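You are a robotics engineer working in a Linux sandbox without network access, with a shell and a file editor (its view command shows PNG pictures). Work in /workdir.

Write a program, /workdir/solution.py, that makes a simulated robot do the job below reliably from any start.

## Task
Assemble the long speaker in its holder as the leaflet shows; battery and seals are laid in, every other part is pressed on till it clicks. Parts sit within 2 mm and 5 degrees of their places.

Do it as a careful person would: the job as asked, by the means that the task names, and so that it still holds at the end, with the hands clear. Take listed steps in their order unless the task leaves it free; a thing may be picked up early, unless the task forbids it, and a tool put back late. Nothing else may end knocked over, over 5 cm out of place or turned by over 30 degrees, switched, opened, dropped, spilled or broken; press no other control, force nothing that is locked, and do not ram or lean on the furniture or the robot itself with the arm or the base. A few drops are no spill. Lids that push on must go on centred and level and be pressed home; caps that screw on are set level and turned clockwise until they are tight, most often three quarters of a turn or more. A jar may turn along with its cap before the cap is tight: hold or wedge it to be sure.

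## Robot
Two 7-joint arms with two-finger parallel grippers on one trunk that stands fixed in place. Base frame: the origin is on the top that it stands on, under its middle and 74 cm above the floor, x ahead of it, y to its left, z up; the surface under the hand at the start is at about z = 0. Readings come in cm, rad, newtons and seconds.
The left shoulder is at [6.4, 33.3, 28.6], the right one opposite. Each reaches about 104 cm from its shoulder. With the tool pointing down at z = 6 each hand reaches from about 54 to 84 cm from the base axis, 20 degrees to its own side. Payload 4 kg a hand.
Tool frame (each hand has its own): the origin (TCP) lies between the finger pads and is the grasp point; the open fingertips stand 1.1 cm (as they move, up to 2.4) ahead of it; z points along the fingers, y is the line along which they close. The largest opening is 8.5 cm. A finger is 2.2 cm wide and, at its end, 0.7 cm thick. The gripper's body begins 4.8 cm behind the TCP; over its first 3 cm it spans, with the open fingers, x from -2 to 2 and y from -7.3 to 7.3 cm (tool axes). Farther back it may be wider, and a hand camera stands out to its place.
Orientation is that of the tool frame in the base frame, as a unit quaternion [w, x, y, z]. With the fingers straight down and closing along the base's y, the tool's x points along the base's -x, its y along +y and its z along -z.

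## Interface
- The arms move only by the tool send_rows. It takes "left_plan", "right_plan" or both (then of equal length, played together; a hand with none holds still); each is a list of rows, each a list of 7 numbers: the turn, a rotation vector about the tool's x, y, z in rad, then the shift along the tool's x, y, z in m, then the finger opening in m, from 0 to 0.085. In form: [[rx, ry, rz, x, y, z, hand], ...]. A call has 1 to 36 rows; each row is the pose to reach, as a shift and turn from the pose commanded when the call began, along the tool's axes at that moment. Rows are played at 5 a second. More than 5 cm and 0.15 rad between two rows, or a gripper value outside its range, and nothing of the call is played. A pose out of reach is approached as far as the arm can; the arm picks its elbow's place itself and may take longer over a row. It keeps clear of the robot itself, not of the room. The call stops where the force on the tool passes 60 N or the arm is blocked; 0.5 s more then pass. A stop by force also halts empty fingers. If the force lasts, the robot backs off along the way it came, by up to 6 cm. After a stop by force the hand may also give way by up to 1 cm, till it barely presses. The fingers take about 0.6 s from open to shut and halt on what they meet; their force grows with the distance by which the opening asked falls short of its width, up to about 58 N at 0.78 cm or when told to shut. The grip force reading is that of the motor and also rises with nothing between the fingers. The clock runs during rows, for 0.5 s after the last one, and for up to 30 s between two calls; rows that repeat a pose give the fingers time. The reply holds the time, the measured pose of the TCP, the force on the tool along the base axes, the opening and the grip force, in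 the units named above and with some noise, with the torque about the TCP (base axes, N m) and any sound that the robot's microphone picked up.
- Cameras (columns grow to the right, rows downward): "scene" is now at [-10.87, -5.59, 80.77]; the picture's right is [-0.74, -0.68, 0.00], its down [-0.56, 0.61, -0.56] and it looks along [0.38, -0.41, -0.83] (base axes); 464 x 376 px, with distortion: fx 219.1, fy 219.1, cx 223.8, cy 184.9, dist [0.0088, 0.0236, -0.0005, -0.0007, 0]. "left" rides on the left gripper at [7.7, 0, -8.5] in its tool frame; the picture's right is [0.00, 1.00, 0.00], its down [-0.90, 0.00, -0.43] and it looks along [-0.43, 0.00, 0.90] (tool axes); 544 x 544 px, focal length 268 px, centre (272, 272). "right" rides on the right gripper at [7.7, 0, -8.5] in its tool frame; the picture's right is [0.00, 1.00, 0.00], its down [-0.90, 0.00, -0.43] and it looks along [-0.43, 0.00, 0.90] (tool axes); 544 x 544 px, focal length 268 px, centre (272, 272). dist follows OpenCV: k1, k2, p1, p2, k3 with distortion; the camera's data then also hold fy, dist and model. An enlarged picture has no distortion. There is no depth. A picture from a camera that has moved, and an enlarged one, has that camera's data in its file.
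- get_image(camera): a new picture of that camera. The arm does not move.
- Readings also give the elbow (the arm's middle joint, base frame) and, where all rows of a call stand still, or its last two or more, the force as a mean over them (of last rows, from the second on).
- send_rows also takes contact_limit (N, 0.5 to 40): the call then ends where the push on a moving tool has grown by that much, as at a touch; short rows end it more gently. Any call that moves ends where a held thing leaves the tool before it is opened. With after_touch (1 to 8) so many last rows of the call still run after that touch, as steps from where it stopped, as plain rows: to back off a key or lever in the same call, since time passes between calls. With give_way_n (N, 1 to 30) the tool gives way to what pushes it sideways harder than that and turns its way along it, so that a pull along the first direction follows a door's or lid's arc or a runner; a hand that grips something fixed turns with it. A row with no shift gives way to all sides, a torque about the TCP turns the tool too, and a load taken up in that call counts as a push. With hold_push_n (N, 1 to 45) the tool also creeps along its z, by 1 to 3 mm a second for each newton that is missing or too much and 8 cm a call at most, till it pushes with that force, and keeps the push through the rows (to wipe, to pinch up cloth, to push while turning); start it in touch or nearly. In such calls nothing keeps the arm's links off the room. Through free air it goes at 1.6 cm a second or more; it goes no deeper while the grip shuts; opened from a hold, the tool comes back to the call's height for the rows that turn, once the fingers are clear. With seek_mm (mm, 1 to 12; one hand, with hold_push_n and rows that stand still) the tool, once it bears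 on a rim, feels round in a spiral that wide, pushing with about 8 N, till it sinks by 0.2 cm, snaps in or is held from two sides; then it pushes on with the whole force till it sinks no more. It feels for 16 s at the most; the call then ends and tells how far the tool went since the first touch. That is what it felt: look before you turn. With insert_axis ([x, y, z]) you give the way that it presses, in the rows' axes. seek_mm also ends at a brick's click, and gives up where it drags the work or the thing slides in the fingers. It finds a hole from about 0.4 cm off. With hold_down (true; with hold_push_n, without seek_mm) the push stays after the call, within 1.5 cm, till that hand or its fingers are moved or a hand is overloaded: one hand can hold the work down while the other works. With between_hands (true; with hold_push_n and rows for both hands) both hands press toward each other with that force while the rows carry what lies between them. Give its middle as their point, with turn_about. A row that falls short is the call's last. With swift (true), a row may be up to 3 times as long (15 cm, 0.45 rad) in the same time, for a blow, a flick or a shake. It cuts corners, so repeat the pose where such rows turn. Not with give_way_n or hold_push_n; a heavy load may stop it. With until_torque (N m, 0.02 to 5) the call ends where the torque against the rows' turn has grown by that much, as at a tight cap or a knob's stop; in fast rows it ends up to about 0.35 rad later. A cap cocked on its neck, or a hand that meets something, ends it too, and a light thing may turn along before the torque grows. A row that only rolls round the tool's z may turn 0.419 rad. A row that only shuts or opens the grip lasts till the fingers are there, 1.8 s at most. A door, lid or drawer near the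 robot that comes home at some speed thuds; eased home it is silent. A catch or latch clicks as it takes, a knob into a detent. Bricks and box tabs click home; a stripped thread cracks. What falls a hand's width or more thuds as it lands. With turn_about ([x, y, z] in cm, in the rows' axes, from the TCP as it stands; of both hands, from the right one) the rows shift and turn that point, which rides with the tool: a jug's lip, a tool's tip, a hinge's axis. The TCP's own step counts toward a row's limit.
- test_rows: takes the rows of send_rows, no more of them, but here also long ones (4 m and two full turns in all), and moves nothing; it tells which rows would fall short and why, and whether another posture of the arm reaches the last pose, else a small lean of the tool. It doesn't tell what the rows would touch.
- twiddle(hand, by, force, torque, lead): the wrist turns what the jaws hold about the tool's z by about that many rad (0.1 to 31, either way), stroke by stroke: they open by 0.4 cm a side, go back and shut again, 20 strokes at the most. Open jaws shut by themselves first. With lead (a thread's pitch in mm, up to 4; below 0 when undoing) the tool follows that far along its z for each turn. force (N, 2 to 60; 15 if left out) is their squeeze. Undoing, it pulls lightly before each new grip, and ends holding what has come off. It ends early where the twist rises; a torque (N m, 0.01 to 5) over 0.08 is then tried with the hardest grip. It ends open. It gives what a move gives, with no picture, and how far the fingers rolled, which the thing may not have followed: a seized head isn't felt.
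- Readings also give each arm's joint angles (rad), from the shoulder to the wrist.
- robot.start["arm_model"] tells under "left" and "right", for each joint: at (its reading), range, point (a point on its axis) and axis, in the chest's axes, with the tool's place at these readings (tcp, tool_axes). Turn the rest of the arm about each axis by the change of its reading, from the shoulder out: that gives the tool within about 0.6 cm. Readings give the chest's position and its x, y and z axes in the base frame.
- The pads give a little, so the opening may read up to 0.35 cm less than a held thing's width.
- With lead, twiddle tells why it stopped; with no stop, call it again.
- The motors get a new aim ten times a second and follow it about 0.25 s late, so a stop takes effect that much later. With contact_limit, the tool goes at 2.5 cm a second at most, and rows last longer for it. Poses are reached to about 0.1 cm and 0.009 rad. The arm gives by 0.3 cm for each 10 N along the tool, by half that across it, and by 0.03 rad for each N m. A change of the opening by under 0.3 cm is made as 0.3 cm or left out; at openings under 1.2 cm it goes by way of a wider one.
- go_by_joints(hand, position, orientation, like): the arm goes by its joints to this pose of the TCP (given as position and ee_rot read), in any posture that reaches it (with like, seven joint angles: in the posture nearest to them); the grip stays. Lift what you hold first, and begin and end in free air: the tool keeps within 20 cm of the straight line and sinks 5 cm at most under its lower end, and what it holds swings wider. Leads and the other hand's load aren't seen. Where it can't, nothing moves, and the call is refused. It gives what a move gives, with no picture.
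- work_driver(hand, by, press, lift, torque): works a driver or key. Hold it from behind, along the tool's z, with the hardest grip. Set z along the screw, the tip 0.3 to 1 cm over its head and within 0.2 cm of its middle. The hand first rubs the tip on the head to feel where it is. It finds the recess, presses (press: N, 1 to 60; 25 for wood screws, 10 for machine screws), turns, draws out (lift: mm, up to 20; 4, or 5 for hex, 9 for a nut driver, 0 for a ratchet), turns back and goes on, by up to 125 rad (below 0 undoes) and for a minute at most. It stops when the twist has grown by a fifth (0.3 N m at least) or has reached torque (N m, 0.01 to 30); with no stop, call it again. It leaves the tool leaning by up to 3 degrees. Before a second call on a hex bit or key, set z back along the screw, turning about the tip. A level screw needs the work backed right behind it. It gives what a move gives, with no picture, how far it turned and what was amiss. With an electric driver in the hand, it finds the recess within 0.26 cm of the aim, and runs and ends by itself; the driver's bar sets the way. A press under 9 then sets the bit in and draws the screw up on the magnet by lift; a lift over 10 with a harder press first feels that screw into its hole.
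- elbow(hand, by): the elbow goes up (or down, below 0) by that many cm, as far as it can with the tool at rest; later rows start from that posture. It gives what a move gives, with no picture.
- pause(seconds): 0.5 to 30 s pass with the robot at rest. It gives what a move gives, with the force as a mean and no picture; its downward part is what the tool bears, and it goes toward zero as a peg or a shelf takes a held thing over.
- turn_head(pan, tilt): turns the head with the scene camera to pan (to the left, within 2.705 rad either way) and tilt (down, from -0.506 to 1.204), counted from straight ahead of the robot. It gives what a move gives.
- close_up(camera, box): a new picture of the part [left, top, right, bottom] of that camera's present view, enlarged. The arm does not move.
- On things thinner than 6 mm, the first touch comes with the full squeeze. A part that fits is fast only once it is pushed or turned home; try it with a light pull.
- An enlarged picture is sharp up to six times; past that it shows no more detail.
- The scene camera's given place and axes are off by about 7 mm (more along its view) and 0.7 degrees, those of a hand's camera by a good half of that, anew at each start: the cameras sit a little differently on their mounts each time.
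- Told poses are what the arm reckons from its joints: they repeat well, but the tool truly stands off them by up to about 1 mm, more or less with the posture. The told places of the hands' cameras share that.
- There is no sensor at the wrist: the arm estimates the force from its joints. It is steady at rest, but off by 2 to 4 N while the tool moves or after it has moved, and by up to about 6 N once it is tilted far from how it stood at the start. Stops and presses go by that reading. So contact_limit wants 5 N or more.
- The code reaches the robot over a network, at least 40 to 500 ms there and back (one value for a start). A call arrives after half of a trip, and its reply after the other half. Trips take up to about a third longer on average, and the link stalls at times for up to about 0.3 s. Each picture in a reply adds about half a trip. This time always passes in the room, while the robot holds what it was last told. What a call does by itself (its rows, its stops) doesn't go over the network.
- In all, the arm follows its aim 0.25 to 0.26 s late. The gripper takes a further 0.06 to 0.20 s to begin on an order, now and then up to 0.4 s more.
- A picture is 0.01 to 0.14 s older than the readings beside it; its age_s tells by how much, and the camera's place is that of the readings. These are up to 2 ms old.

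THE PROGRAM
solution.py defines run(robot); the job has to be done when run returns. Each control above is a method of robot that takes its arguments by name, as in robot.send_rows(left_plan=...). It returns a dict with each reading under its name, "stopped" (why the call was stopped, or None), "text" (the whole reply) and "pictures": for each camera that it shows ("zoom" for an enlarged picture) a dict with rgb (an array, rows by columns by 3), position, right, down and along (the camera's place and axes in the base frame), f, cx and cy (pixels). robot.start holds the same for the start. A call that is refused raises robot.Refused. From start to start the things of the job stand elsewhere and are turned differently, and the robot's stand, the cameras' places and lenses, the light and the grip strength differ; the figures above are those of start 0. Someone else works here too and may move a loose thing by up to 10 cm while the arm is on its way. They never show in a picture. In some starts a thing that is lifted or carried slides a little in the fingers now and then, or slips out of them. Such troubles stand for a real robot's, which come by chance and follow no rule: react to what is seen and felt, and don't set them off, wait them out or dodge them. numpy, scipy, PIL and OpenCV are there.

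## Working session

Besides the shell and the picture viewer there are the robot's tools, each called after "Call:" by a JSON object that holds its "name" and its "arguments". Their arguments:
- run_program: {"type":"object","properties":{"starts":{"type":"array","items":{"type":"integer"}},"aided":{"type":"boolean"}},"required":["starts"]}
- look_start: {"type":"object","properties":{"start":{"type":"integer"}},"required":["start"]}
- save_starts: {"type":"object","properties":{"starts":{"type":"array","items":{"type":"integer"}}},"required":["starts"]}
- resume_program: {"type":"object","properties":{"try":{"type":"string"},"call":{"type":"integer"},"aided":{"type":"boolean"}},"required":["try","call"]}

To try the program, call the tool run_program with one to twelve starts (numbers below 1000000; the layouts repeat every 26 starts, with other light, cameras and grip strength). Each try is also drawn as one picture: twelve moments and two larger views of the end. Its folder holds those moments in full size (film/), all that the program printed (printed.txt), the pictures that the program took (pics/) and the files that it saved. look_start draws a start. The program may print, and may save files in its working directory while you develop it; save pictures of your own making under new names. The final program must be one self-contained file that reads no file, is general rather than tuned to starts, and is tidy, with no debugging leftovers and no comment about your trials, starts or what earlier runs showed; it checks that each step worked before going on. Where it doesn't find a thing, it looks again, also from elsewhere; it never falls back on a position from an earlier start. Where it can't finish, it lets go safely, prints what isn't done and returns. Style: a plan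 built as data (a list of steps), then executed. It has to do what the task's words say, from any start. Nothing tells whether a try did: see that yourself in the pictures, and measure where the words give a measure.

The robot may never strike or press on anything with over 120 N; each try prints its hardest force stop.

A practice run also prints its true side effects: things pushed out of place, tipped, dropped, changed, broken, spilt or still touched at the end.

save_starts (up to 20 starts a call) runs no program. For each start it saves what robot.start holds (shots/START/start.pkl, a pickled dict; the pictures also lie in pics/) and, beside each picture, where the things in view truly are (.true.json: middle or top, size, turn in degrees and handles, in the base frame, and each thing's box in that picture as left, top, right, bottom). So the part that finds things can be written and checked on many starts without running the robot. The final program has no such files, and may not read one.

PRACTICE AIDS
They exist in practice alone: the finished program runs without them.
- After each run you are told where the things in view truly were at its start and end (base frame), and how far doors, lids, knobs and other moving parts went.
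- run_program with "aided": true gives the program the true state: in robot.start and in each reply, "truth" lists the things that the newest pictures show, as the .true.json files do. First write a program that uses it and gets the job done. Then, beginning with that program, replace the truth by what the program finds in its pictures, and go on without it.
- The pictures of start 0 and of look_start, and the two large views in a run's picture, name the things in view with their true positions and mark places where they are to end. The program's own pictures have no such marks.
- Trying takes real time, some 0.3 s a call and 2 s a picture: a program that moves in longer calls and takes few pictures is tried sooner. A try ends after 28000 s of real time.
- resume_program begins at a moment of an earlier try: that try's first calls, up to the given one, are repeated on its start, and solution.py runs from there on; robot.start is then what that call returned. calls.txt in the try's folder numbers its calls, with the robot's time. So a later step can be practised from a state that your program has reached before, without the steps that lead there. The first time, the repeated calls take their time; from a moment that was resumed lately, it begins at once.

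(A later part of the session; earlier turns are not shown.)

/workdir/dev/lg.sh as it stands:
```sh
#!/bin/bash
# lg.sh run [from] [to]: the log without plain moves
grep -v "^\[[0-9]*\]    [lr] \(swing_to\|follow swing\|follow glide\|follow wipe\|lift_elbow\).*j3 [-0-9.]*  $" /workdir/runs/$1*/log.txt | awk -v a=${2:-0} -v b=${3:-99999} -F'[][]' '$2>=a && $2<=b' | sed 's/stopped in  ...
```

```bash
cd /workdir && W=190 dev/lg.sh 048_start41 248 322 | grep -v "seen\|zoom" | head -120
```

```text
[248] LOCATE 051_inspect_seal match 0.84 [-0.139 0.028 -0.018 -0. -0. -0. ] at [ 32.17 -54.21 -0.02] 0
[249] r follow take [ 34.13 -54.21 3.37] F [-2. -1. 2.] w 1.4 g 0.1 t 465.6 j3 -0.04 
[250] r follow take [ 34.07 -54.24 2.37] F [-2. -1. 1.] w 1.4 g 0.0 t 467.0 j3 -0.03 
[251] r set_opening take [ 34.07 -54.24 2.38] F [-2. -1. 2.] w 0.59 g 46.6 t 468.4 j3 -0.03 
[252] FIT sight_held match 0.73 [ 0.043 -0.028 -0.031 -0.003 0.001 0.003]
[252] FIND 052_sight_held_seal match 0.74 [ 0.037 -0.016 -0.055 -0.005 0.006 0.002] at [ 32.21 -54.23 -0.06] 0
[253] r follow fetch [ 34.06 -54.23 3.86] F [-2. -1. -1.] w 0.59 g 46.4 t 470.1 j3 -0.03 
[257] FIT sight_held match 0.74 [-0.024 0.025 -0.007 -0.005 0.005 -0.004]
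[257] FIND 053_sight_held_seal match 0.74 [-0.027 0.035 -0.022 -0.004 0.007 0.001] at [ 29.05 -33.57 7.54] 15
[258] FIND 054_sight_shell_shell match 0.62 [-0.123 -0.044 -0.049 0. 0. 0.004] at [ 28.98 -40.04 -0.05] -90
[258] LOWER [ 30.76 -32.98 8.01]
[259] r follow lower [ 30.77 -33. 9.94] F [ 1. -2. 0.] w 0.59 g 46.8 t 481.4 j3 0.06 
[260] r follow lower [ 30.75 -33. 10.19] F [-1. -1. -1.] w 0.59 g 46.2 t 482.2 j3 0.06 
[261] r follow lower [ 30.81 -32.94 8.04] F [-2. -2. 2.] w 0.59 g 46.5 t 486.3 j3 0.05 TOUCH
[262] r set_opening let_go [ 30.81 -32.93 8.03] F [-2. -2. 1.] w 1.4 g 0.1 t 487.4 j3 0.05 
[263] r follow let_go [ 30.78 -32.94 12.06] F [-2. -2. -2.] w 1.4 g 0.0 t 489.8 j3 0.06 
[263] TROUBLE no hand can press it
[263] RECOVER 
[264] r set_opening free_hand [ 30.75 -32.94 12.02] F [-1. -2. -2.] w 1.67 g 0.1 t 491.7 j3 0.06 
[265] r follow free_hand [ 30.69 -33.02 16.56] F [-1. -1. -2.] w 1.67 g 0.1 t 494.1 j3 0.06 
[269] r set_opening sight_seat [ 28.93 -32.81 12.52] F [ 0. -1. 0.] w 8.53 g 0.1 t 510.5 j3 0.04 
[270] FIND 055_sight_shell_shell match 0.60 [ 0.158 0.061 0.001 0. -0.001 -0. ] at [ 29.04 -40.2 0. ] -90
[271] FIND 056_sight_seat_seal match 0.81 [-0.124 0.045 0.281 -0.044 -0.076 0. ] at [ 29.07 -33.47 5.51] -90
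[271] SEAT aside 0.14 above 0.49
[271] INSTALL first seal IN SEAT
[277] r follow press_home [ 29.07 -32.94 9.25] F [-1. -2. -1.] w 3.41 g 0.1 t 531.4 j3 0.03 
[278] r follow press_home [ 28.96 -32.92 8.1 ] F [-1. -2. 2.] w 3.41 g 0.0 t 534.2 j3 0.05 TOUCH
[279] r press press [ 28.97 -32.92 8.05] F [-3. -0. 10.] w 3.41 g 0.9 t 535.2 j3 0.05 
[280] r press press [ 28.98 -32.93 8.02] F [-3. -0. 13.] w 3.44 g 1.7 t 536.2 j3 0.05 
[281] r press press [ 28.96 -32.95 8.09] F [-2. -1. 2.] w 3.41 g 0.1 t 537.2 j3 0.06 
[282] r follow press_home [ 29.04 -32.99 9.09] F [-1. -0. -2.] w 3.41 g 0.1 t 538.4 j3 0.05 
[283] r follow press_home [ 29.07 -33.03 12.6 ] F [-2. -2. -2.] w 3.41 g 0.1 t 539.8 j3 0.03 
[284] r set_opening sight_seat [ 29.07 -33.03 12.58] F [-2. -2. -2.] w 8.53 g 0.0 t 541.4 j3 0.03 
[285] FIND 057_sight_shell_shell match 0.61 [ 0.021 0.016 0.015 0. -0.002 -0.001] at [ 29.06 -40.22 0.02] -90
[286] FIND 058_sight_seat_seal match 0.82 [-0.064 -0.024 0.071 -0. 0.001 -0. ] at [ 29.02 -33.55 5.31] -90
[286] SEAT aside 0.07 above 0.07
[286] PERFORM second seal real 565
[286] INSTALL second seal
[286] choose took 12.6
[286] INSPECT seal [ 19.3 -77. 0.2] tilt 0 right lean 0 w 0.7 low -0.06 gcost 0.0 cost 1.0 close [-0. 1. 0.]
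[291] LOCATE 059_inspect_seal match 0.82 [ 0.003 0.081 -0.035 -0.001 -0.001 0. ] at [ 19.25 -77. -0.03] 90
[292] r follow take [ 19.23 -75.07 3.29] F [-3. 1. 2.] w 1.36 g 0.1 t 570.3 j3 -0.00 
[293] r follow take [ 19.25 -75.16 2.45] F [-3. 0. 1.] w 1.36 g 0.1 t 571.6 j3 0.03 
[294] r set_opening take [ 19.25 -75.16 2.44] F [-3. 0. 1.] w 0.59 g 46.1 t 573.0 j3 0.03 
[295] FIT sight_held match 0.72 [-0.031 -0.017 -0.029 -0. 0. 0.001]
[295] FIND 060_sight_held_seal match 0.73 [-0.04 -0.036 -0.061 -0.002 0.005 -0.001] at [ 19.29 -77.04 -0.06] 90
[296] r follow fetch [ 19.25 -75.19 3.96] F [-2. -1. -2.] w 0.59 g 46.9 t 574.7 j3 0.02 
[300] FIT sight_held match 0.72 [-0.001 0.016 0.006 0.002 0.006 -0.002]
[300] FIND 061_sight_held_seal match 0.72 [-0.001 0.016 0.006 0.002 0.006 0.001] at [ 29.05 -43.08 7.58] 135
[301] FIND 062_sight_shell_shell match 0.69 [-0.184 -0.01 -0.04 -0. -0. 0. ] at [ 29.05 -40.04 -0.04] -90
[301] LOWER [ 27.71 -41.56 8.07]
[302] r follow lower [ 27.69 -41.57 10.02] F [-1. -2. -0.] w 0.59 g 46.4 t 587.8 j3 0.26 
[303] r follow lower [ 27.68 -41.59 10.23] F [-1. -0. -1.] w 0.59 g 46.4 t 588.6 j3 0.26 
[304] r follow lower [ 27.74 -41.53 8.09] F [-1. -0. 0.] w 0.59 g 47.0 t 592.8 j3 0.24 TOUCH
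[305] r set_opening let_go [ 27.74 -41.53 8.09] F [-1. -1. -0.] w 1.4 g 0.1 t 594.0 j3 0.24 
[306] r follow let_go [ 27.74 -41.58 12.06] F [-1. -1. -2.] w 1.4 g 0.2 t 596.4 j3 0.30 
[306] TROUBLE no hand can press it
[306] RECOVER 
[307] r set_opening free_hand [ 27.73 -41.56 12.06] F [-1. -1. -2.] w 1.67 g 0.0 t 598.0 j3 0.30 
[308] r follow free_hand [ 27.77 -41.57 16.58] F [-2. -1. -2.] w 1.67 g 0.1 t 600.5 j3 0.30 
[312] r set_opening sight_seat [ 29.51 -42.32 12.53] F [-1. -2. -0.] w 8.53 g 0.1 t 617.4 j3 0.01 
[313] FIND 063_sight_shell_shell match 0.59 [ 0.148 -0.106 -0.033 0. -0.001 -0. ] at [ 28.94 -40.19 -0.03] -90
[314] FIND 064_sight_seat_seal match 0.76 [-0.073 0.08 0.292 -0.054 -0.056 -0. ] at [ 29.02 -42.91 5.49] -90
[314] SEAT aside 0.12 above 0.49
[314] INSTALL second seal IN SEAT
[314] TROUBLE no hand can press it
[314] RECOVER 
[315] r set_opening free_hand [ 29.5 -42.34 12.55] F [-1. -1. -0.] w 8.53 g 0.0 t 621.4 j3 0.01 
[316] r follow free_hand [ 29.44 -42.37 17.06] F [-1. -2. -1.] w 8.53 g 0.0 t 623.8 j3 -0.00 
[320] r set_opening sight_seat [ 28.6 -43.56 12.57] F [-3. 0. 1.] w 8.53 g 0.1 t 640.3 j3 -0.01 
[321] FIND 065_sight_shell_shell match 0.60 [-0.143 0.098 -0.027 -0. 0. 0.001] at [ 29.04 -40.04 -0.03] -90
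[322] FIND 066_sight_seat_seal match 0.77 [-0.029 0.034 0.269 -0.064 -0.063 -0. ] at [ 29.08 -42.81 5.47] -90
[322] SEAT aside 0.05 above 0.49
[322] INSTALL second seal IN SEAT
[322] TROUBLE no hand can press it
```

```bash
cd /workdir && W=190 dev/lg.sh 048_start49 160 222 | grep -v "seen\|zoom" | head -70; sed -n 215,283p runs/048_start49/log.txt | grep "glide\|swing" | cut -c1-130 | head -50
```

```text
[163] LOCATE 041_inspect_module match 0.79 [ 0.093 0.024 -0.026 0.002 0. -0.023] at [ 13.01 -36.92 -0.03] 80
[164] r follow take [ 13.92 -37.07 3.96] F [-1. 0. -0.] w 3.07 g 0.1 t 284.7 j3 -0.35 
[165] r follow take [ 13.92 -37.08 2.52] F [-0. -2. 0.] w 3.07 g 0.0 t 286.3 j3 -0.38 
[166] r set_opening take [ 13.92 -37.09 2.52] F [-0. -3. -0.] w 2.39 g 23.4 t 287.5 j3 -0.38 
[167] r follow fetch [ 13.96 -37.11 4.04] F [-1. -3. -1.] w 2.39 g 23.5 t 288.6 j3 -0.41 
[167] LAY_DOWN [ 27.8 -23.9 0. ] tilt 0
[170] REFUSED go_by_joints it found no way there; nothing moved [ 29.6 -32.5 11.5] [ 0.88 0.56 -0. 2.39 0.82 0.91 0.24]
[175] r follow lay_down [ 27.22 -23.22 3.47] F [ 1. -3. -1.] w 2.39 g 23.3 t 304.5 j3 -0.44 
[176] r follow lay_down [ 27.13 -23.27 2.74] F [ 1. -2. 1.] w 2.39 g 22.4 t 306.5 j3 -0.55 TOUCH
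[177] r set_opening lay_down [ 27.13 -23.27 2.74] F [ 1. -2. 1.] w 3.41 g 0.1 t 307.7 j3 -0.55 
[178] r follow lay_down [ 27.12 -23.32 7.27] F [ 0. -4. 0.] w 3.41 g 0.1 t 309.3 j3 -0.61 
[178] choose took 1.3
[178] INSPECT module [ 27.8 -23.9 0.5] tilt 0 right lean -15 w 1.4 low 0.03 gcost 0.0 cost 9.6 close [ 0.7 -0.71 0. ]
[180] REFUSED go_by_joints it found no way there; nothing moved [ 26.7 -26. 15.2] [ 1.24 0.42 -0. 2.41 0.73 1. -7.87]
[184] LOCATE 042_inspect_module match 0.73 [ 0.122 -0.063 0.003 -0. 0. -0.009] at [ 27.65 -23.98 0. ] -136
[185] r follow take [ 27.84 -23.75 4.13] F [-0. -2. -1.] w 2.08 g 0.1 t 326.6 j3 -0.01 
[186] r follow take [ 27.8 -23.8 2.65] F [-2. -0. 0.] w 2.08 g 0.1 t 328.1 j3 -0.01 
[187] r set_opening take [ 27.81 -23.79 2.66] F [-2. -0. 0.] w 1.4 g 26.0 t 329.5 j3 -0.01 
[188] FIT sight_held match 0.59 [-0.038 -0.022 -0.031 0. 0.001 0. ]
[188] FIND 043_sight_held_module match 0.66 [ 0.067 -0.027 -0.15 -0.002 0.019 0.004] at [ 27.58 -24. -0.15] -136
[189] r follow fetch [ 27.84 -23.76 4.14] F [ 1. -1. -2.] w 1.4 g 26.1 t 330.9 j3 -0.00 
[193] FIT sight_held match 0.62 [ 0.032 0.006 -0.007 -0.001 -0.015 -0. ]
[193] FIND 044_sight_held_module match 0.71 [ 0.185 0.006 -0.112 0.001 0.029 0.003] at [ 23.89 -41.86 7.06] 90
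[194] FIND 045_sight_shell_shell match 0.61 [-0.105 0.077 -0.015 -0. 0.001 -0.001] at [ 23.95 -39.88 -0.01] -90
[194] LOWER [ 23.94 -42.21 4.69]
[195] r follow lower [ 23.97 -42.19 9.94] F [0. 1. 1.] w 1.4 g 26.1 t 341.5 j3 -0.54 
[196] r follow lower [ 23.89 -42.18 6.89] F [ 0. -2. -2.] w 1.4 g 25.6 t 343.3 j3 -0.48 
[197] r follow lower [ 23.96 -42.26 4.87] F [-0. -0. -1.] w 1.4 g 26.0 t 347.2 j3 -0.41 TOUCH
[198] r press press [ 23.97 -42.25 4.73] F [ 0. -1. 10.] w 1.4 g 26.0 t 348.2 j3 -0.40 snap 
[199] r press press [ 23.96 -42.25 4.74] F [ 0. -0. -1.] w 1.4 g 25.8 t 349.1 j3 -0.40 
[200] r set_opening let_go [ 23.96 -42.25 4.73] F [ 1. -0. -2.] w 1.92 g 0.0 t 350.5 j3 -0.40 
[201] r follow let_go [ 23.9 -42.24 8.73] F [ 1. -0. -3.] w 1.92 g 0.1 t 352.7 j3 -0.54 
[201] PERFORM baffle real 359
[201] INSTALL baffle
[201] choose took 2.3
[201] INSPECT baffle [ 36.1 -37.1 0.8] tilt 0 left lean 15 w 5.6 low 0.45 gcost 0.0 cost 7.3 close [-1. 0.02 0. ]
[211] LOCATE 046_inspect_baffle match 0.73 [-0.076 -0.064 0.003 -0. 0.002 0.001] at [ 36.04 -36.98 0. ] -91
[212] l follow take [ 36.05 -37.14 4.2 ] F [ 2. -0. 1.] w 6.32 g 0.2 t 376.3 j3 -0.03 
[213] l follow take [ 36.05 -37.17 2.67] F [ 2. -0. 0.] w 6.32 g 0.0 t 377.9 j3 -0.03 
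[214] l set_opening take [ 36.05 -37.18 2.7 ] F [2. 2. 1.] w 5.61 g 23.6 t 379.1 j3 -0.03 
[215] FIT sight_held match 0.64 [ 0.022 0.021 0.021 0. 0.004 -0. ]
[215] FIND 047_sight_held_baffle match 0.65 [ 0.024 0.021 0.027 0. 0.006 -0. ] at [ 36.06 -37.01 0.03] -91
[216] l follow fetch [ 36.05 -37.19 4.28] F [ 2. 0. -0.] w 5.61 g 22.8 t 380.8 j3 -0.03 
[218] FIT sight_held match 0.43 [-0.029 0.062 -0.019 0.006 0.004 0.011]
[218] FIND 048_sight_held_baffle match 0.71 [-0.043 -0.028 -0.417 0.003 0.065 -0.002] at [ 23.97 -39.83 6.69] -90
[218] TROUBLE it has slid in the fingers
[218] RECOVER 
[219] l follow free_hand [ 23.93 -40.02 14.33] F [ 3. -1. -1.] w 5.61 g 21.0 t 388.6 j3 -0.00 
[219] TROUBLE there is no place to lay it down
[219] RECOVER 
[220] l follow free_hand [ 23.91 -40. 18.82] F [ 2. -1. -1.] w 5.61 g 20.6 t 391.4 j3 -0.00 
[220] TROUBLE there is no place to lay it down
[220] RECOVER 
[221] l follow free_hand [ 23.91 -39.96 23.32] F [ 1. -0. -0.] w 5.61 g 20.5 t 393.9 j3 -0.00 
[221] TROUBLE there is no place to lay it down
[221] RECOVER 
[222] l follow free_hand [ 23.91 -39.89 27.75] F [ 1. -1. -0.] w 5.61 g 20.9 t 396.8 j3 0.00 
[222] TROUBLE there is no place to lay it down
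[222] RECOVER 
[168]    r follow swing [ 13.89 -37.12   8.57] F [-1. -0. -1.] w 2.39 g 23.2 t 293.3 j3 -0.48  
[169]    r swing_to swing_to [ 26.82 -40.76  14.74] F [-0. -2.  1.] w 2.39 g 22.7 t 296.3 j3 -0.05  
[171]    r follow swing [ 26.81 -40.73  19.29] F [ 2. -2. -0.] w 2.39 g 23.2 t 297.6 j3 -0.04  
[172]    r swing_to swing_to [ 28.76 -32.3   18.86] F [ 1. -2.  1.] w 2.39 g 23.5 t 299.6 j3 0.00  
[173]    r swing_to swing_to [ 27.11 -23.26  18.5 ] F [-1. -3. -1.] w 2.39 g 22.6 t 301.5 j3 0.01  
[174]    r follow swing [ 27.15 -23.32   4.97] F [-1. -2.  0.] w 2.39 g 22.8 t 303.3 j3 -0.38  
[179]    r follow swing [ 27.17 -23.35  13.28] F [ 1. -1.  0.] w 3.88 g 0.1 t 311.9 j3 -0.64  
[181]    r follow swing [ 27.2  -23.31  23.8 ] F [ 1. -3.  1.] w 3.88 g 0.0 t 313.6 j3 -0.65  
[182]    r swing_to swing_to [ 27.9 -23.7  23.7] F [-1. -1. -0.] w 3.88 g 0.1 t 322.1 j3 -0.08  
[183]    r follow swing [ 27.96 -23.68   7.18] F [-0. -1.  0.] w 3.88 g 0.0 t 324.1 j3 0.01  
[190]    r follow glide [ 26.15 -31.46  10.23] F [-0.  1. -2.] w 1.4 g 26.3 t 334.4 j3 -0.20  
[191]    r follow glide [ 24.28 -40.71  10.24] F [-2.  3. -2.] w 1.4 g 26.0 t 337.6 j3 -0.50  
[192]    r follow glide [ 23.88 -42.28   9.86] F [-0.  0. -0.] w 1.4 g 26.6 t 339.2 j3 -0.54  
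[202]    r follow swing [ 23.9  -42.23  13.2 ] F [-1. -2. -1.] w 1.92 g 0.0 t 356.1 j3 -0.62  
[203]    r swing_to swing_to [ 13.09 -58.97  38.57] F [-0. -0. -4.] w 1.92 g 0.1 t 359.5 j3 -0.10  
[204]    r follow swing [ 13.19 -59.03  38.55] F [ 0.  1. -2.] w 1.92 g 0.0 t 360.5 j3 -0.10  
[205]    l follow swing [13.25 59.05 38.62] F [ 1. -1.  0.] w 8.12 g 0.1 t 362.4 j3 0.04  
[206]    l swing_to swing_to [31.32 55.98 44.36] F [ 1. -2.  0.] w 8.12 g 0.1 t 364.6 j3 -0.05  
[207]    l swing_to swing_to [51.01 36.74 44.9 ] F [1. 0. 0.] w 8.12 g 0.0 t 367.0 j3 -0.01  
[208]    l swing_to swing_to [52.47  2.53 42.63] F [ 1. -2.  1.] w 8.12 g 0.0 t 369.6 j3 -0.02  
[209]    l swing_to swing_to [ 35.97 -37.32  13.24] F [2. 1. 2.] w 8.12 g 0.1 t 372.3 j3 -0.02  
[210]    l follow swing [ 36.05 -37.21   7.11] F [2. 0. 1.] w 8.12 g 0.0 t 373.7 j3 -0.03  
[217]    l follow glide [ 23.98 -40.03   9.82] F [3. 1. 1.] w 5.61 g 20.7 t 385.7 j3 0.00  
```

View /workdir/runs/048_start49/film.png

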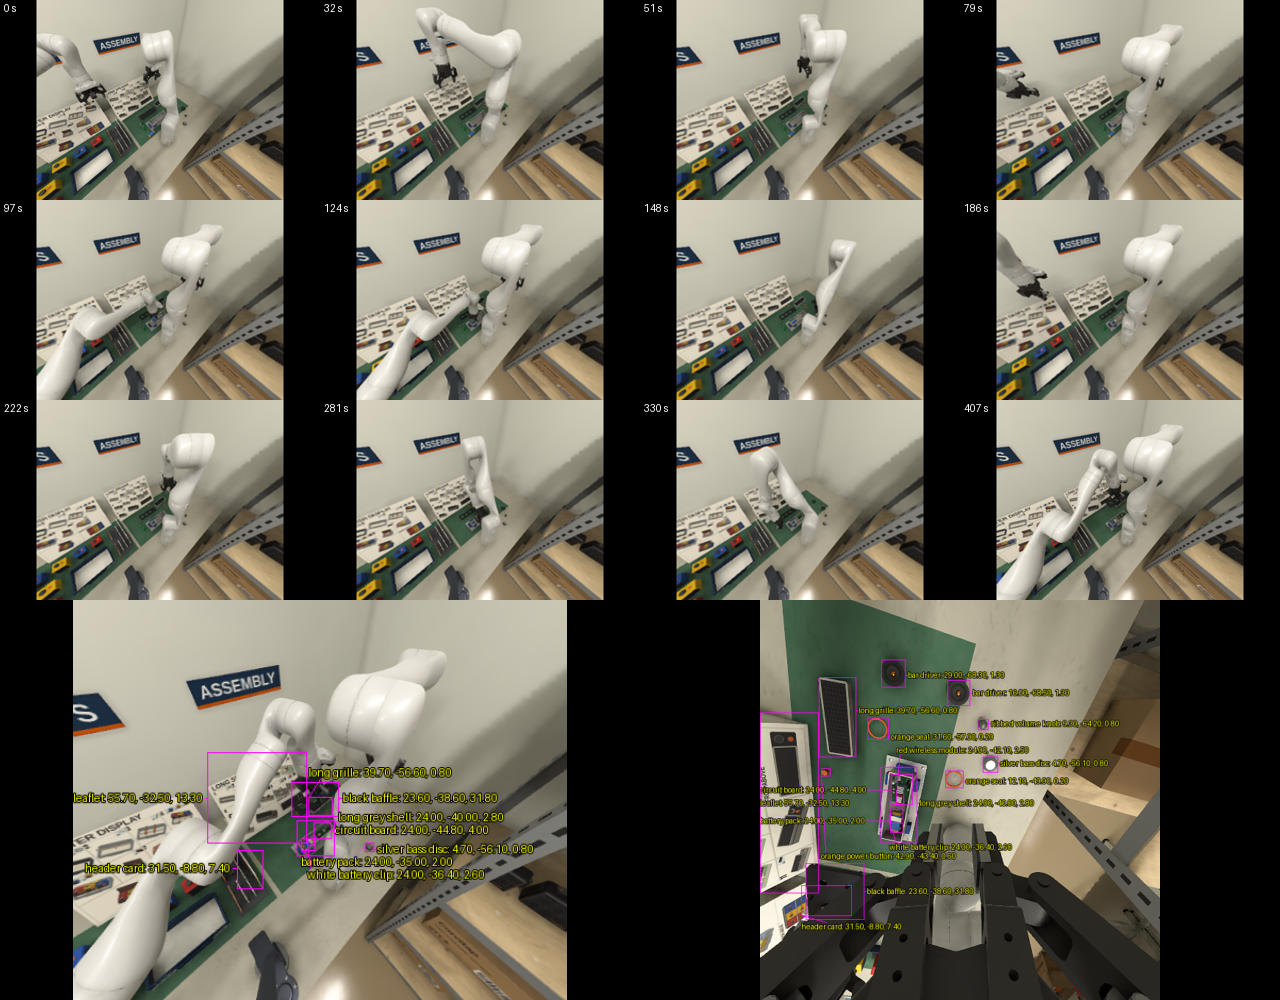

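```bash
cd /workdir && W=170 dev/lg.sh 048_start42 268 350 | grep -v "seen\|zoom\|free_hand\|RECOVER\|INSTALL\|choose took" | head -70
```

```text
[268] FIND 053_calibrate_fingers match 0.81 [-0.134 0.283 -0.165 -0.006 -0.004 0.002] at [-0.13 0.28 -0.16] 0
[268] FIND 054_calibrate_fingers match 0.82 [-0.001 -0. -0.005 -0.001 -0.001 -0.001] at [-0.13 0.28 -0.17] 0
[276] LOCATE 055_inspect_seal match 0.01 [-1.007 -0.454 0.001 -0. 0. 0. ] at [ 18.06 -32.2 0. ] 60
[276] TROUBLE it is no longer where it was
[285] ROUND 056_round left [ 26. -17. 20.]
[285] FIND 057_align_shell match 0.66 [-0.222 -0.205 0.017 0. 0. 0. ] at [18.87 10.06 0.02] -90
[286] RECOG 058_recognise_seal match 0.84 at [ 17.17 -38.08 -0. ] 0
[286] IDENT 059_identify_seal match 0.84 at [ 17.17 -38.07 0.2 ] up [-0. -0. 1.] tilt 0 8s
[286] INSPECT seal [ 17.2 -38.1 0.2] tilt 0 left lean 10 w 0.7 low -0.06 gcost 0.0 cost 3.8 close [-0.97 0.25 0. ]
[290] RECOG 060_recognise_seal match 0.84 at [ 17.32 -38.05 0.03] 0
[290] IDENT 061_identify_seal match 0.84 at [ 17.32 -38.04 0.21] up [-0. -0. 1.] tilt 0 17s
[291] l follow take [ 19.17 -38.29 3.55] F [ 1. 0. -1.] w 1.4 g 0.0 t 611.3 j3 -0.03 
[292] l follow take [ 19.16 -38.41 2.57] F [ 2. -0. 1.] w 1.4 g 0.1 t 612.8 j3 -0.03 
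[293] l set_opening take [ 19.33 -38.44 2.9 ] F [ 2. -0. 4.] w 0.0 g 35.9 t 614.2 j3 -0.03 
[293] TROUBLE it is not between the fingers
[303] ROUND 062_round left [ 26. -17. 20.]
[303] FIND 063_align_shell match 0.67 [ 0.033 -0.005 0.017 0. 0. -0. ] at [18.87 10.02 0.02] -90
[304] RECOG 064_recognise_seal match 0.84 at [ 17.83 -37.45 -0.01] 0
[304] IDENT 065_identify_seal match 0.84 at [ 17.83 -37.44 0.2 ] up [-0. 0. 1.] tilt 0 7s
[304] INSPECT seal [ 17.8 -37.4 0.2] tilt 0 left lean -10 w 0.7 low -0.06 gcost 0.0 cost 4.7 close [ 0.82 -0.57 -0. ]
[308] RECOG 066_recognise_seal match 0.84 at [ 17.94 -37.56 0.03] 0
[308] IDENT 067_identify_seal match 0.84 at [ 17.94 -37.57 0.21] up [-0. -0. 1.] tilt 0 11s
[309] l follow take [ 19.56 -38.46 3.43] F [ 2. -0. -0.] w 1.33 g 0.0 t 672.1 j3 0.01 
[310] l follow take [ 19.58 -38.58 2.61] F [ 2. -0. -1.] w 1.33 g 0.1 t 673.5 j3 0.01 
[311] l set_opening take [ 19.65 -38.68 2.93] F [3. 1. 3.] w 0.0 g 35.9 t 674.8 j3 0.01 
[311] TROUBLE it is not between the fingers
[320] ROUND 068_round left [ 26. -17. 20.]
[320] FIND 069_align_shell match 0.66 [0.005 0.016 0.017 0. 0. 0. ] at [18.89 10.02 0.02] -90
[321] RECOG 070_recognise_seal match 0.85 at [ 18.35 -36.89 -0.01] 0
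[321] IDENT 071_identify_seal match 0.85 at [ 18.35 -36.89 0.2 ] up [0. 0. 1.] tilt 0 6s
[321] INSPECT seal [ 18.3 -36.9 0.2] tilt 0 left lean 10 w 0.7 low -0.06 gcost 0.0 cost 5.2 close [-0.89 0.46 0. ]
[327] RECOG 072_recognise_seal match 0.85 at [ 18.48 -36.83 0.02] 0
[327] IDENT 073_identify_seal match 0.85 at [ 18.48 -36.83 0.21] up [-0. 0. 1.] tilt 0 11s
[328] l follow take [ 20.19 -37.55 3.43] F [ 2. -0. -0.] w 1.33 g 0.0 t 735.0 j3 0.01 
[329] l follow take [ 20.2 -37.57 2.59] F [ 1. 0. -0.] w 1.33 g 0.1 t 736.5 j3 0.01 
[330] l set_opening take [ 20.18 -37.71 2.91] F [-0. 1. 4.] w 0.0 g 35.9 t 737.9 j3 0.01 
[330] TROUBLE it is not between the fingers
[339] ROUND 074_round left [ 26. -17. 20.]
[339] FIND 075_align_shell match 0.65 [-0.029 -0.027 0.015 0. 0. 0. ] at [18.86 10.05 0.02] -90
[340] RECOG 076_recognise_seal match 0.85 at [ 18.57 -36.21 -0. ] 0
[340] IDENT 077_identify_seal match 0.85 at [ 18.58 -36.2 0.2 ] up [-0. 0. 1.] tilt 0 7s
[340] INSPECT seal [ 18.6 -36.2 0.2] tilt 0 left lean -5 w 0.7 low -0.06 gcost 0.0 cost 5.5 close [ 0.16 -0.99 -0. ]
[344] RECOG 078_recognise_seal match 0.84 at [ 18.66 -36.25 0.02] 0
[344] IDENT 079_identify_seal match 0.83 at [ 18.65 -36.25 0.21] up [-0. 0. 1.] tilt 0 11s
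[345] l follow take [ 18.45 -34.4 3.44] F [1. 1. 1.] w 1.33 g 0.0 t 794.6 j3 0.03 
[346] l follow take [ 18.45 -34.42 2.53] F [1. 1. 0.] w 1.33 g 0.0 t 796.1 j3 0.03 
[347] l set_opening take [ 18.45 -34.43 2.52] F [1. 1. 3.] w 0.62 g 44.5 t 797.4 j3 0.03 
[348] FIT sight_held match 0.73 [-0.074 0.1 0.035 -0.001 0.006 -0.011]
[348] FIND 080_sight_held_seal match 0.73 [-0.071 0.09 0.045 -0.004 0.007 -0.004] at [ 18.57 -36.34 0.05] 99
[349] l follow fetch [ 18.46 -34.46 4.01] F [ 1. 1. -1.] w 0.62 g 44.0 t 799.2 j3 0.03 
```

```bash
cd /workdir && W=170 dev/lg.sh 048_start47 255 310 | grep -v "seen\|zoom\|RECOVER\|INSTALL\|choose took" | head -60; echo; W=170 dev/lg.sh 048_start58 240 275 | grep -v "seen\|zoom\|RECOVER\|INSTALL\|choose took" | head -32
```

```text
[255] r follow press_home [19.16 17.17 9.15] F [-0. -0. 0.] w 3.4 g 0.1 t 498.5 j3 0.02 
[256] r follow press_home [19.13 17.12 12.67] F [-0. 2. 1.] w 3.4 g 0.1 t 499.9 j3 0.03 
[257] r set_opening sight_seat [19.13 17.12 12.66] F [-0. 2. 1.] w 8.52 g 0.0 t 501.3 j3 0.03 
[258] FIND 054_sight_shell_shell match 0.63 [ 0.008 0.028 0.032 0. -0.002 -0.003] at [19.01 9.92 0.03] -90
[259] FIND 055_sight_seat_seal match 0.82 [-0.042 0.089 0.078 0.001 0.001 0. ] at [19.13 16.57 5.33] -90
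[259] SEAT aside 0.10 above 0.08
[259] PERFORM second seal real 535
[259] INSPECT seal [ 12. -14.2 0.2] tilt 0 right lean -10 w 0.7 low -0.06 gcost 0.0 cost 3.3 close [1. 0. 0.]
[263] LOCATE 056_inspect_seal match 0.84 [ 0.237 -0.101 -0.006 -0.002 0. 0. ] at [ 12.19 -14.32 -0.01] 0
[264] r follow take [ 14.01 -14.18 3.49] F [-1. 0. 0.] w 1.36 g 0.0 t 525.3 j3 -0.01 
[265] r follow take [ 14.05 -14.16 2.55] F [-1. 2. 1.] w 1.36 g 0.1 t 526.7 j3 -0.02 
[266] r set_opening take [ 14.04 -14.1 2.73] F [-1. 2. 6.] w 0.28 g 45.9 t 528.1 j3 -0.02 
[267] FIT sight_held match 0.26 [ 0.022 0.032 -0.006 -0.001 -0.001 -0.002]
[267] FIND 057_sight_held_seal match 0.79 [-0.141 0.414 -0.043 -0.008 0.001 -0.001] at [ 12.05 -13.9 -0.04] 0
[267] TROUBLE it has slid in the fingers
[268] r follow free_hand [ 14.12 -14.09 4.07] F [ 0. -0. -0.] w 0.0 g 42.1 t 529.8 j3 -0.01 the held thing left the tool
[268] TROUBLE it is not between the fingers
[269] r set_opening free_hand [ 14.12 -14.05 4.07] F [ 0. 0. -0.] w 0.2 g 0.1 t 531.0 j3 -0.00 
[270] r follow free_hand [ 14.1 -14.07 8.58] F [-2. 0. -0.] w 0.2 g 0.0 t 533.4 j3 0.04 
[277] ROUND 058_round right [16. -8. 38.]
[277] FIND 059_align_shell match 0.66 [-0.076 0.335 0.001 -0. -0. 0.001] at [19.34 10. 0. ] -90
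[278] RECOG 060_recognise_seal match 0.81 at [ 12.15 -13.6 0.02] 0
[278] IDENT 061_identify_seal match 0.81 at [ 12.15 -13.6 0.2 ] up [-0. 0. 1.] tilt 0 6s
[278] INSPECT seal [ 12.2 -13.6 0.2] tilt 0 right lean -10 w 0.7 low -0.06 gcost 0.0 cost 3.3 close [ 0.37 -0.93 0. ]
[282] RECOG 062_recognise_seal match 0.85 at [ 11.77 -13.59 0.02] 0
[282] IDENT 063_identify_seal match 0.85 at [ 11.76 -13.59 0.21] up [-0. -0. 1.] tilt 0 19s
[283] r follow take [ 11.2 -11.82 3.51] F [-0. -1. -1.] w 1.32 g 0.1 t 596.0 j3 0.09 
[284] r follow take [ 11.19 -11.75 2.61] F [0. 0. 1.] w 1.32 g 0.0 t 597.4 j3 0.13 
[285] r set_opening take [ 11.2 -11.73 2.72] F [-1. -0. 6.] w 0.28 g 45.8 t 598.8 j3 0.12 
[286] FIT sight_held match 0.27 [-0.012 0.034 0.002 -0. -0. -0.001]
[286] FIND 064_sight_held_seal match 0.78 [-0.039 -0.294 -0.024 0.005 -0. 0.004] at [ 12.05 -13.52 -0.02] 112
[286] TROUBLE it has slid in the fingers
[287] r follow free_hand [ 11.17 -11.72 7.19] F [0. 0. 0.] w 0.28 g 45.8 t 601.8 j3 0.07 
[287] LAY_DOWN [18.8 -9.8 0. ] tilt 0
[289] r follow lay_down [18.36 -7.83 3.67] F [-1. -1. 0.] w 0.28 g 45.8 t 606.6 j3 0.02 
[290] r follow lay_down [18.47 -7.83 2.74] F [-1. 0. 0.] w 0.28 g 46.0 t 609.2 j3 0.03 TOUCH
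[291] r set_opening lay_down [18.46 -7.83 2.73] F [-1. 0. 0.] w 1.28 g 0.0 t 610.4 j3 0.03 
[292] r follow lay_down [18.42 -7.83 7.27] F [-1. 0. -0.] w 1.28 g 0.1 t 612.0 j3 -0.01 
[299] ROUND 065_round right [16. -8. 38.]
[299] FIND 066_align_shell match 0.65 [ 0.002 -0.012 0.001 0. -0. 0.001] at [19.33 9.99 0. ] -90
[299] INSPECT seal [19.2 -9.9 0.2] tilt 0 right lean 5 w 0.7 low -0.06 gcost 0.0 cost 1.2 close [0.62 0.79 0. ]
[304] LOCATE 067_inspect_seal match 0.85 [-0.169 0.178 0.02 -0.002 0. -0. ] at [18.96 -9.88 0.02] 52
[304] INSPECT seal [19. -9.9 0.2] tilt 0 right lean 5 w 0.7 low -0.06 gcost 0.0 cost 1.2 close [-0.39 -0.92 0. ]
[308] LOCATE 068_inspect_seal match 0.86 [ 0.048 0.121 -0.004 0. 0. -0. ] at [18.87 -9.79 -0. ] 67
[309] r follow take [19.54 -8.1 3.47] F [ 1. 0. -1.] w 1.36 g 0.0 t 686.9 j3 -0.07 
[310] r follow take [19.49 -8.04 2.48] F [-0. 0. 1.] w 1.36 g 0.0 t 688.3 j3 -0.10 

[240] FIND 052_calibrate_fingers match 0.77 [ 0.32 0.26 -0.489 0.001 0.002 -0.001] at [ 0.32 0.26 -0.49] 0
[240] FIND 053_calibrate_fingers match 0.77 [0. 0. 0.003 0. 0.001 0. ] at [ 0.32 0.26 -0.49] 0
[247] LOCATE 054_inspect_seal match 0.84 [0.16 0.079 0.031 0.002 0.001 0. ] at [ 15.53 -29.74 0.03] 75
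[248] l follow take [ 16.15 -27.97 3.52] F [-0. -1. 1.] w 1.37 g 0.1 t 543.6 j3 -0.02 
[249] l follow take [ 16.12 -27.95 2.58] F [ 0. -2. 4.] w 1.4 g 0.1 t 545.2 j3 -0.02 
[250] l set_opening take [ 16.18 -28.05 2.76] F [ 0. -1. 5.] w 0.23 g 49.5 t 546.6 j3 -0.02 
[251] FIT sight_held match 0.20 [-0.022 -0.074 -0.019 -0. -0.001 0.005]
[251] FIND 055_sight_held_seal match 0.77 [-0.187 -0.643 0.032 -0.001 0.003 0.003] at [ 16.1 -30.09 0.03] 75
[251] TROUBLE it has slid in the fingers
[252] l follow free_hand [ 16.24 -28.07 7.24] F [ 0. -2. -1.] w 0.23 g 48.7 t 550.1 j3 -0.02 
[252] LAY_DOWN [ 31.1 -18.2 0. ] tilt 0
[254] l follow lay_down [ 31.25 -16.12 3.6 ] F [ 0. -1. 2.] w 0.23 g 49.1 t 556.7 j3 -0.03 
[255] l follow lay_down [ 31.23 -16.13 2.77] F [ 0. -1. 3.] w 0.23 g 49.0 t 559.4 j3 -0.03 TOUCH
[256] l set_opening lay_down [ 31.23 -16.13 2.76] F [ 1. -1. 2.] w 1.21 g 0.1 t 561.2 j3 -0.03 
[257] l follow lay_down [ 31.22 -16.15 7.33] F [ 2. -1. 0.] w 1.21 g 0.1 t 563.0 j3 -0.03 
[262] ROUND 056_round left [ 26. -17. 20.]
[262] FIND 057_align_shell match 0.62 [-0.181 0.007 0.013 0. -0. -0.001] at [19.04 -9.96 0.01] -90
[262] INSPECT seal [ 31. -18.2 0.2] tilt 0 left lean 0 w 0.7 low -0.06 gcost 0.0 cost 1.0 close [-0.26 0.97 0. ]
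[266] LOCATE 058_inspect_seal match 0.83 [-0.03 -0.208 0.073 -0.003 0.001 -0. ] at [ 31.22 -18.16 0.07] 105
[267] l follow take [ 30.72 -16.35 3.3 ] F [ 1. -2. 2.] w 1.37 g 0.1 t 607.0 j3 -0.01 
[268] l follow take [ 30.69 -16.34 2.47] F [ 0. -1. 4.] w 1.4 g 0.6 t 608.6 j3 -0.01 
[269] l set_opening take [ 30.71 -16.35 2.45] F [ 0. -1. 4.] w 0.59 g 54.3 t 610.0 j3 -0.01 
[270] FIT sight_held match 0.76 [ 0.035 -0.021 0.049 -0.003 0.006 -0.001]
[270] FIND 059_sight_held_seal match 0.77 [ 0.038 -0.014 0.062 -0.003 0.006 -0.002] at [ 31.22 -18.12 0.06] 105
[271] l follow fetch [ 30.77 -16.36 3.9 ] F [ 2. -2. 0.] w 0.59 g 54.7 t 612.1 j3 -0.02 
[273] FIT sight_held match 0.72 [ 0.033 0.037 0.024 0.003 0.002 -0.008]
[273] FIND 060_sight_held_seal match 0.73 [ 0.037 0.048 0.041 0.005 0. -0.003] at [ 18.99 -12.74 7.52] 90
[274] FIND 061_sight_shell_shell match 0.60 [ 0.007 0.194 0.087 0. -0. -0. ] at [19.23 -9.97 0.09] -90
[274] LOWER [ 19.2 -10.96 8.13]
[275] l follow lower [ 19.09 -10.95 9.82] F [ 2. -1. 1.] w 0.59 g 54.4 t 620.4 j3 -0.09 
```

```bash
cd /workdir && for f in runs/0[34]*/log.txt; do awk -v f=$(basename $(dirname $f)) '/INSPECT/ {s=($0 ~ /seal/); l=$0} s && /set_opening take/ {match(l,/(left|right) lean -?[0-9]+/); a=substr(l,RSTART,RLENGTH); match($0,/\[ *[-0-9.]+ +[-0-9.]+ +[-0-9.]+ *\] F/); p=substr($0,RSTART,RLENGTH); match($0,/w [0-9.]+ g [0-9.]+/); print f,a,p,substr($0,RSTART,RLENGTH)}' $f; done; cat dev/t26.py | head -40
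```

```text
039_start31 left lean 5 [ 18.94 -30.14   2.55] F w 0.64 g 43.4
040_start31 left lean 5 [ 19.01 -30.19   2.66] F w 0.6 g 43.7
040_start31 left lean -5 [ 7.5  -6.99  2.55] F w 0.6 g 44.0
044_start33 right lean 0 [ 15.63 -64.24   2.44] F w 0.6 g 13.4
044_start33 right lean 0 [ 37.5  -83.29   2.46] F w 0.6 g 58.7
044_start36 right lean 0 [ 52.27 -67.23   2.45] F w 0.59 g 58.1
044_start36 right lean 0 [ 41.49 -77.49   2.43] F w 0.59 g 58.4
044_start36 right lean 0 [ 50.24 -59.77   2.43] F w 0.59 g 58.2
045_start39 right lean 0 [ 24.89 -93.52   2.35] F w 0.59 g 55.3
045_start39 right lean 0 [ 44.59 -88.36   2.43] F w 0.59 g 55.9
046_start40 right lean 0 [  9.47 -65.19   2.39] F w 0.61 g 47.1
046_start40 right lean 0 [  4.64 -62.98   2.4 ] F w 0.61 g 46.4
048_start41 right lean 0 [ 34.07 -54.24   2.38] F w 0.59 g 46.6
048_start41 right lean 0 [ 19.25 -75.16   2.44] F w 0.59 g 46.1
048_start42 right lean -5 [ 25.08 -17.1    2.54] F w 0.59 g 44.1
048_start42 left lean 10 [ 19.33 -38.44   2.9 ] F w 0.0 g 35.9
048_start42 left lean -10 [ 19.65 -38.68   2.93] F w 0.0 g 35.9
048_start42 left lean 10 [ 20.18 -37.71   2.91] F w 0.0 g 35.9
048_start42 left lean -5 [ 18.45 -34.43   2.52] F w 0.62 g 44.5
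048_start43 right lean 0 [ 17.39 -69.16   2.44] F w 0.59 g 44.2
048_start43 right lean 0 [ 25.92 -81.69   2.4 ] F w 0.59 g 45.0
048_start47 right lean 0 [23.85 -9.66  2.41] F w 0.6 g 50.4
048_start47 right lean -10 [ 14.04 -14.1    2.73] F w 0.28 g 45.9
048_start47 right lean -10 [ 11.2  -11.73   2.72] F w 0.28 g 45.8
048_start47 right lean 5 [19.49 -8.04  2.48] F w 0.6 g 50.4
048_start58 right lean 0 [ 38.56 -35.68   2.4 ] F w 0.59 g 54.4
048_start58 left lean -10 [ 16.18 -28.05   2.76] F w 0.23 g 49.5
048_start58 left lean 0 [ 30.71 -16.35   2.45] F w 0.59 g 54.3
# planning for fallen parts
exec(open('/workdir/dev/lab2.py').read())
class H: side='right'
def job_of(st):
    j=Job.__new__(Job); j.scene=scene_of(st); j.hand=H; j.failed_holds=[]; return j
def lying(kind,x,y,z,rv,yaw):
    f=flat_pose(0,0,0,np.radians(yaw))@nudge(np.r_[0,0,0,np.radians(rv)]); return shifted(f,np.array([x,y,z])-np.r_[carry(f,kind.shape.middle)[:2],carry(f,kind.shape.skin)[:,2].min()])
def plan(j,kind,frame,tag=''):
    j.scene.loose=[p for p in j.scene.loose if p.kind is not kind]; p=Part(kind,frame,1); j.scene.loose.append(p); t=time.time()
    step=next(s for s in PLAN if s.kind is kind)
    try:
        w=j.choose(step); g=w.hold.grip
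        print(tag,kind.name,'tilt %d'%np.degrees(tilt_of(frame)),'%.1fs cost %.1f'%(time.time()-t,w.cost),w.hold.side,'lean %d w %.1f depth %.2f gcost %.1f y %.1f'%(np.degrees(w.hold.lean),g.width,g.high-g.low,g.cost,g.y),'->',None if w.spot is None else (w.spot[:3,3].round(1),round(np.degrees(lean_of(kind,w.spot))),'drop %.2f'%carry(w.spot,kind.shape.skin)[:,2].min()))
    except Trouble as e: print(tag,kind.name,e,'%.1fs'%(time.time()-t))
    j.scene.loose.remove(p)
if __name__=='__main__':
    j=job_of(load('/workdir/runs/044_start38/034_identify_clip1.pkl')['state'])
    plan(j,CLIP,lying(CLIP,28.9,-37.2,2.8,(0,90,0),-138),'on battery')
    plan(j,CLIP,lying(CLIP,29,-34.2,1.8,(0,0,0),90),'straddling')
    plan(j,CLIP,lying(CLIP,29.7,-39.6,1.2,(0,90,0),-72),'floor')
    for kind,rv in ((CLIP,(0,90,0)),(CLIP,(0,180,0)),(CLIP,(90,0,0)),(MODULE,(90,0,0)),(MODULE,(180,0,0)),(MODULE,(0,90,0)),(BATTERY,(90,0,0)),(BATTERY,(0,20,0)),(DRIVER,(0,59.5,0)),(DRIVER,(0,180,0)),(DISC,(0,180,0)),(DISC,(0,90,0)),(BUTTON,(0,90,0)),(KNOB,(0,90,0)),(KNOB,(0,180,0)),(SEAL,(0,12,0)),(BOARD,(0,15,0)),(BOARD,(70,0,0)),(BAFFLE,(12,0,0)),(GRILLE,(0,5,0))):
        plan(j,kind,lying(kind,38,-24,0,rv,40))
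```

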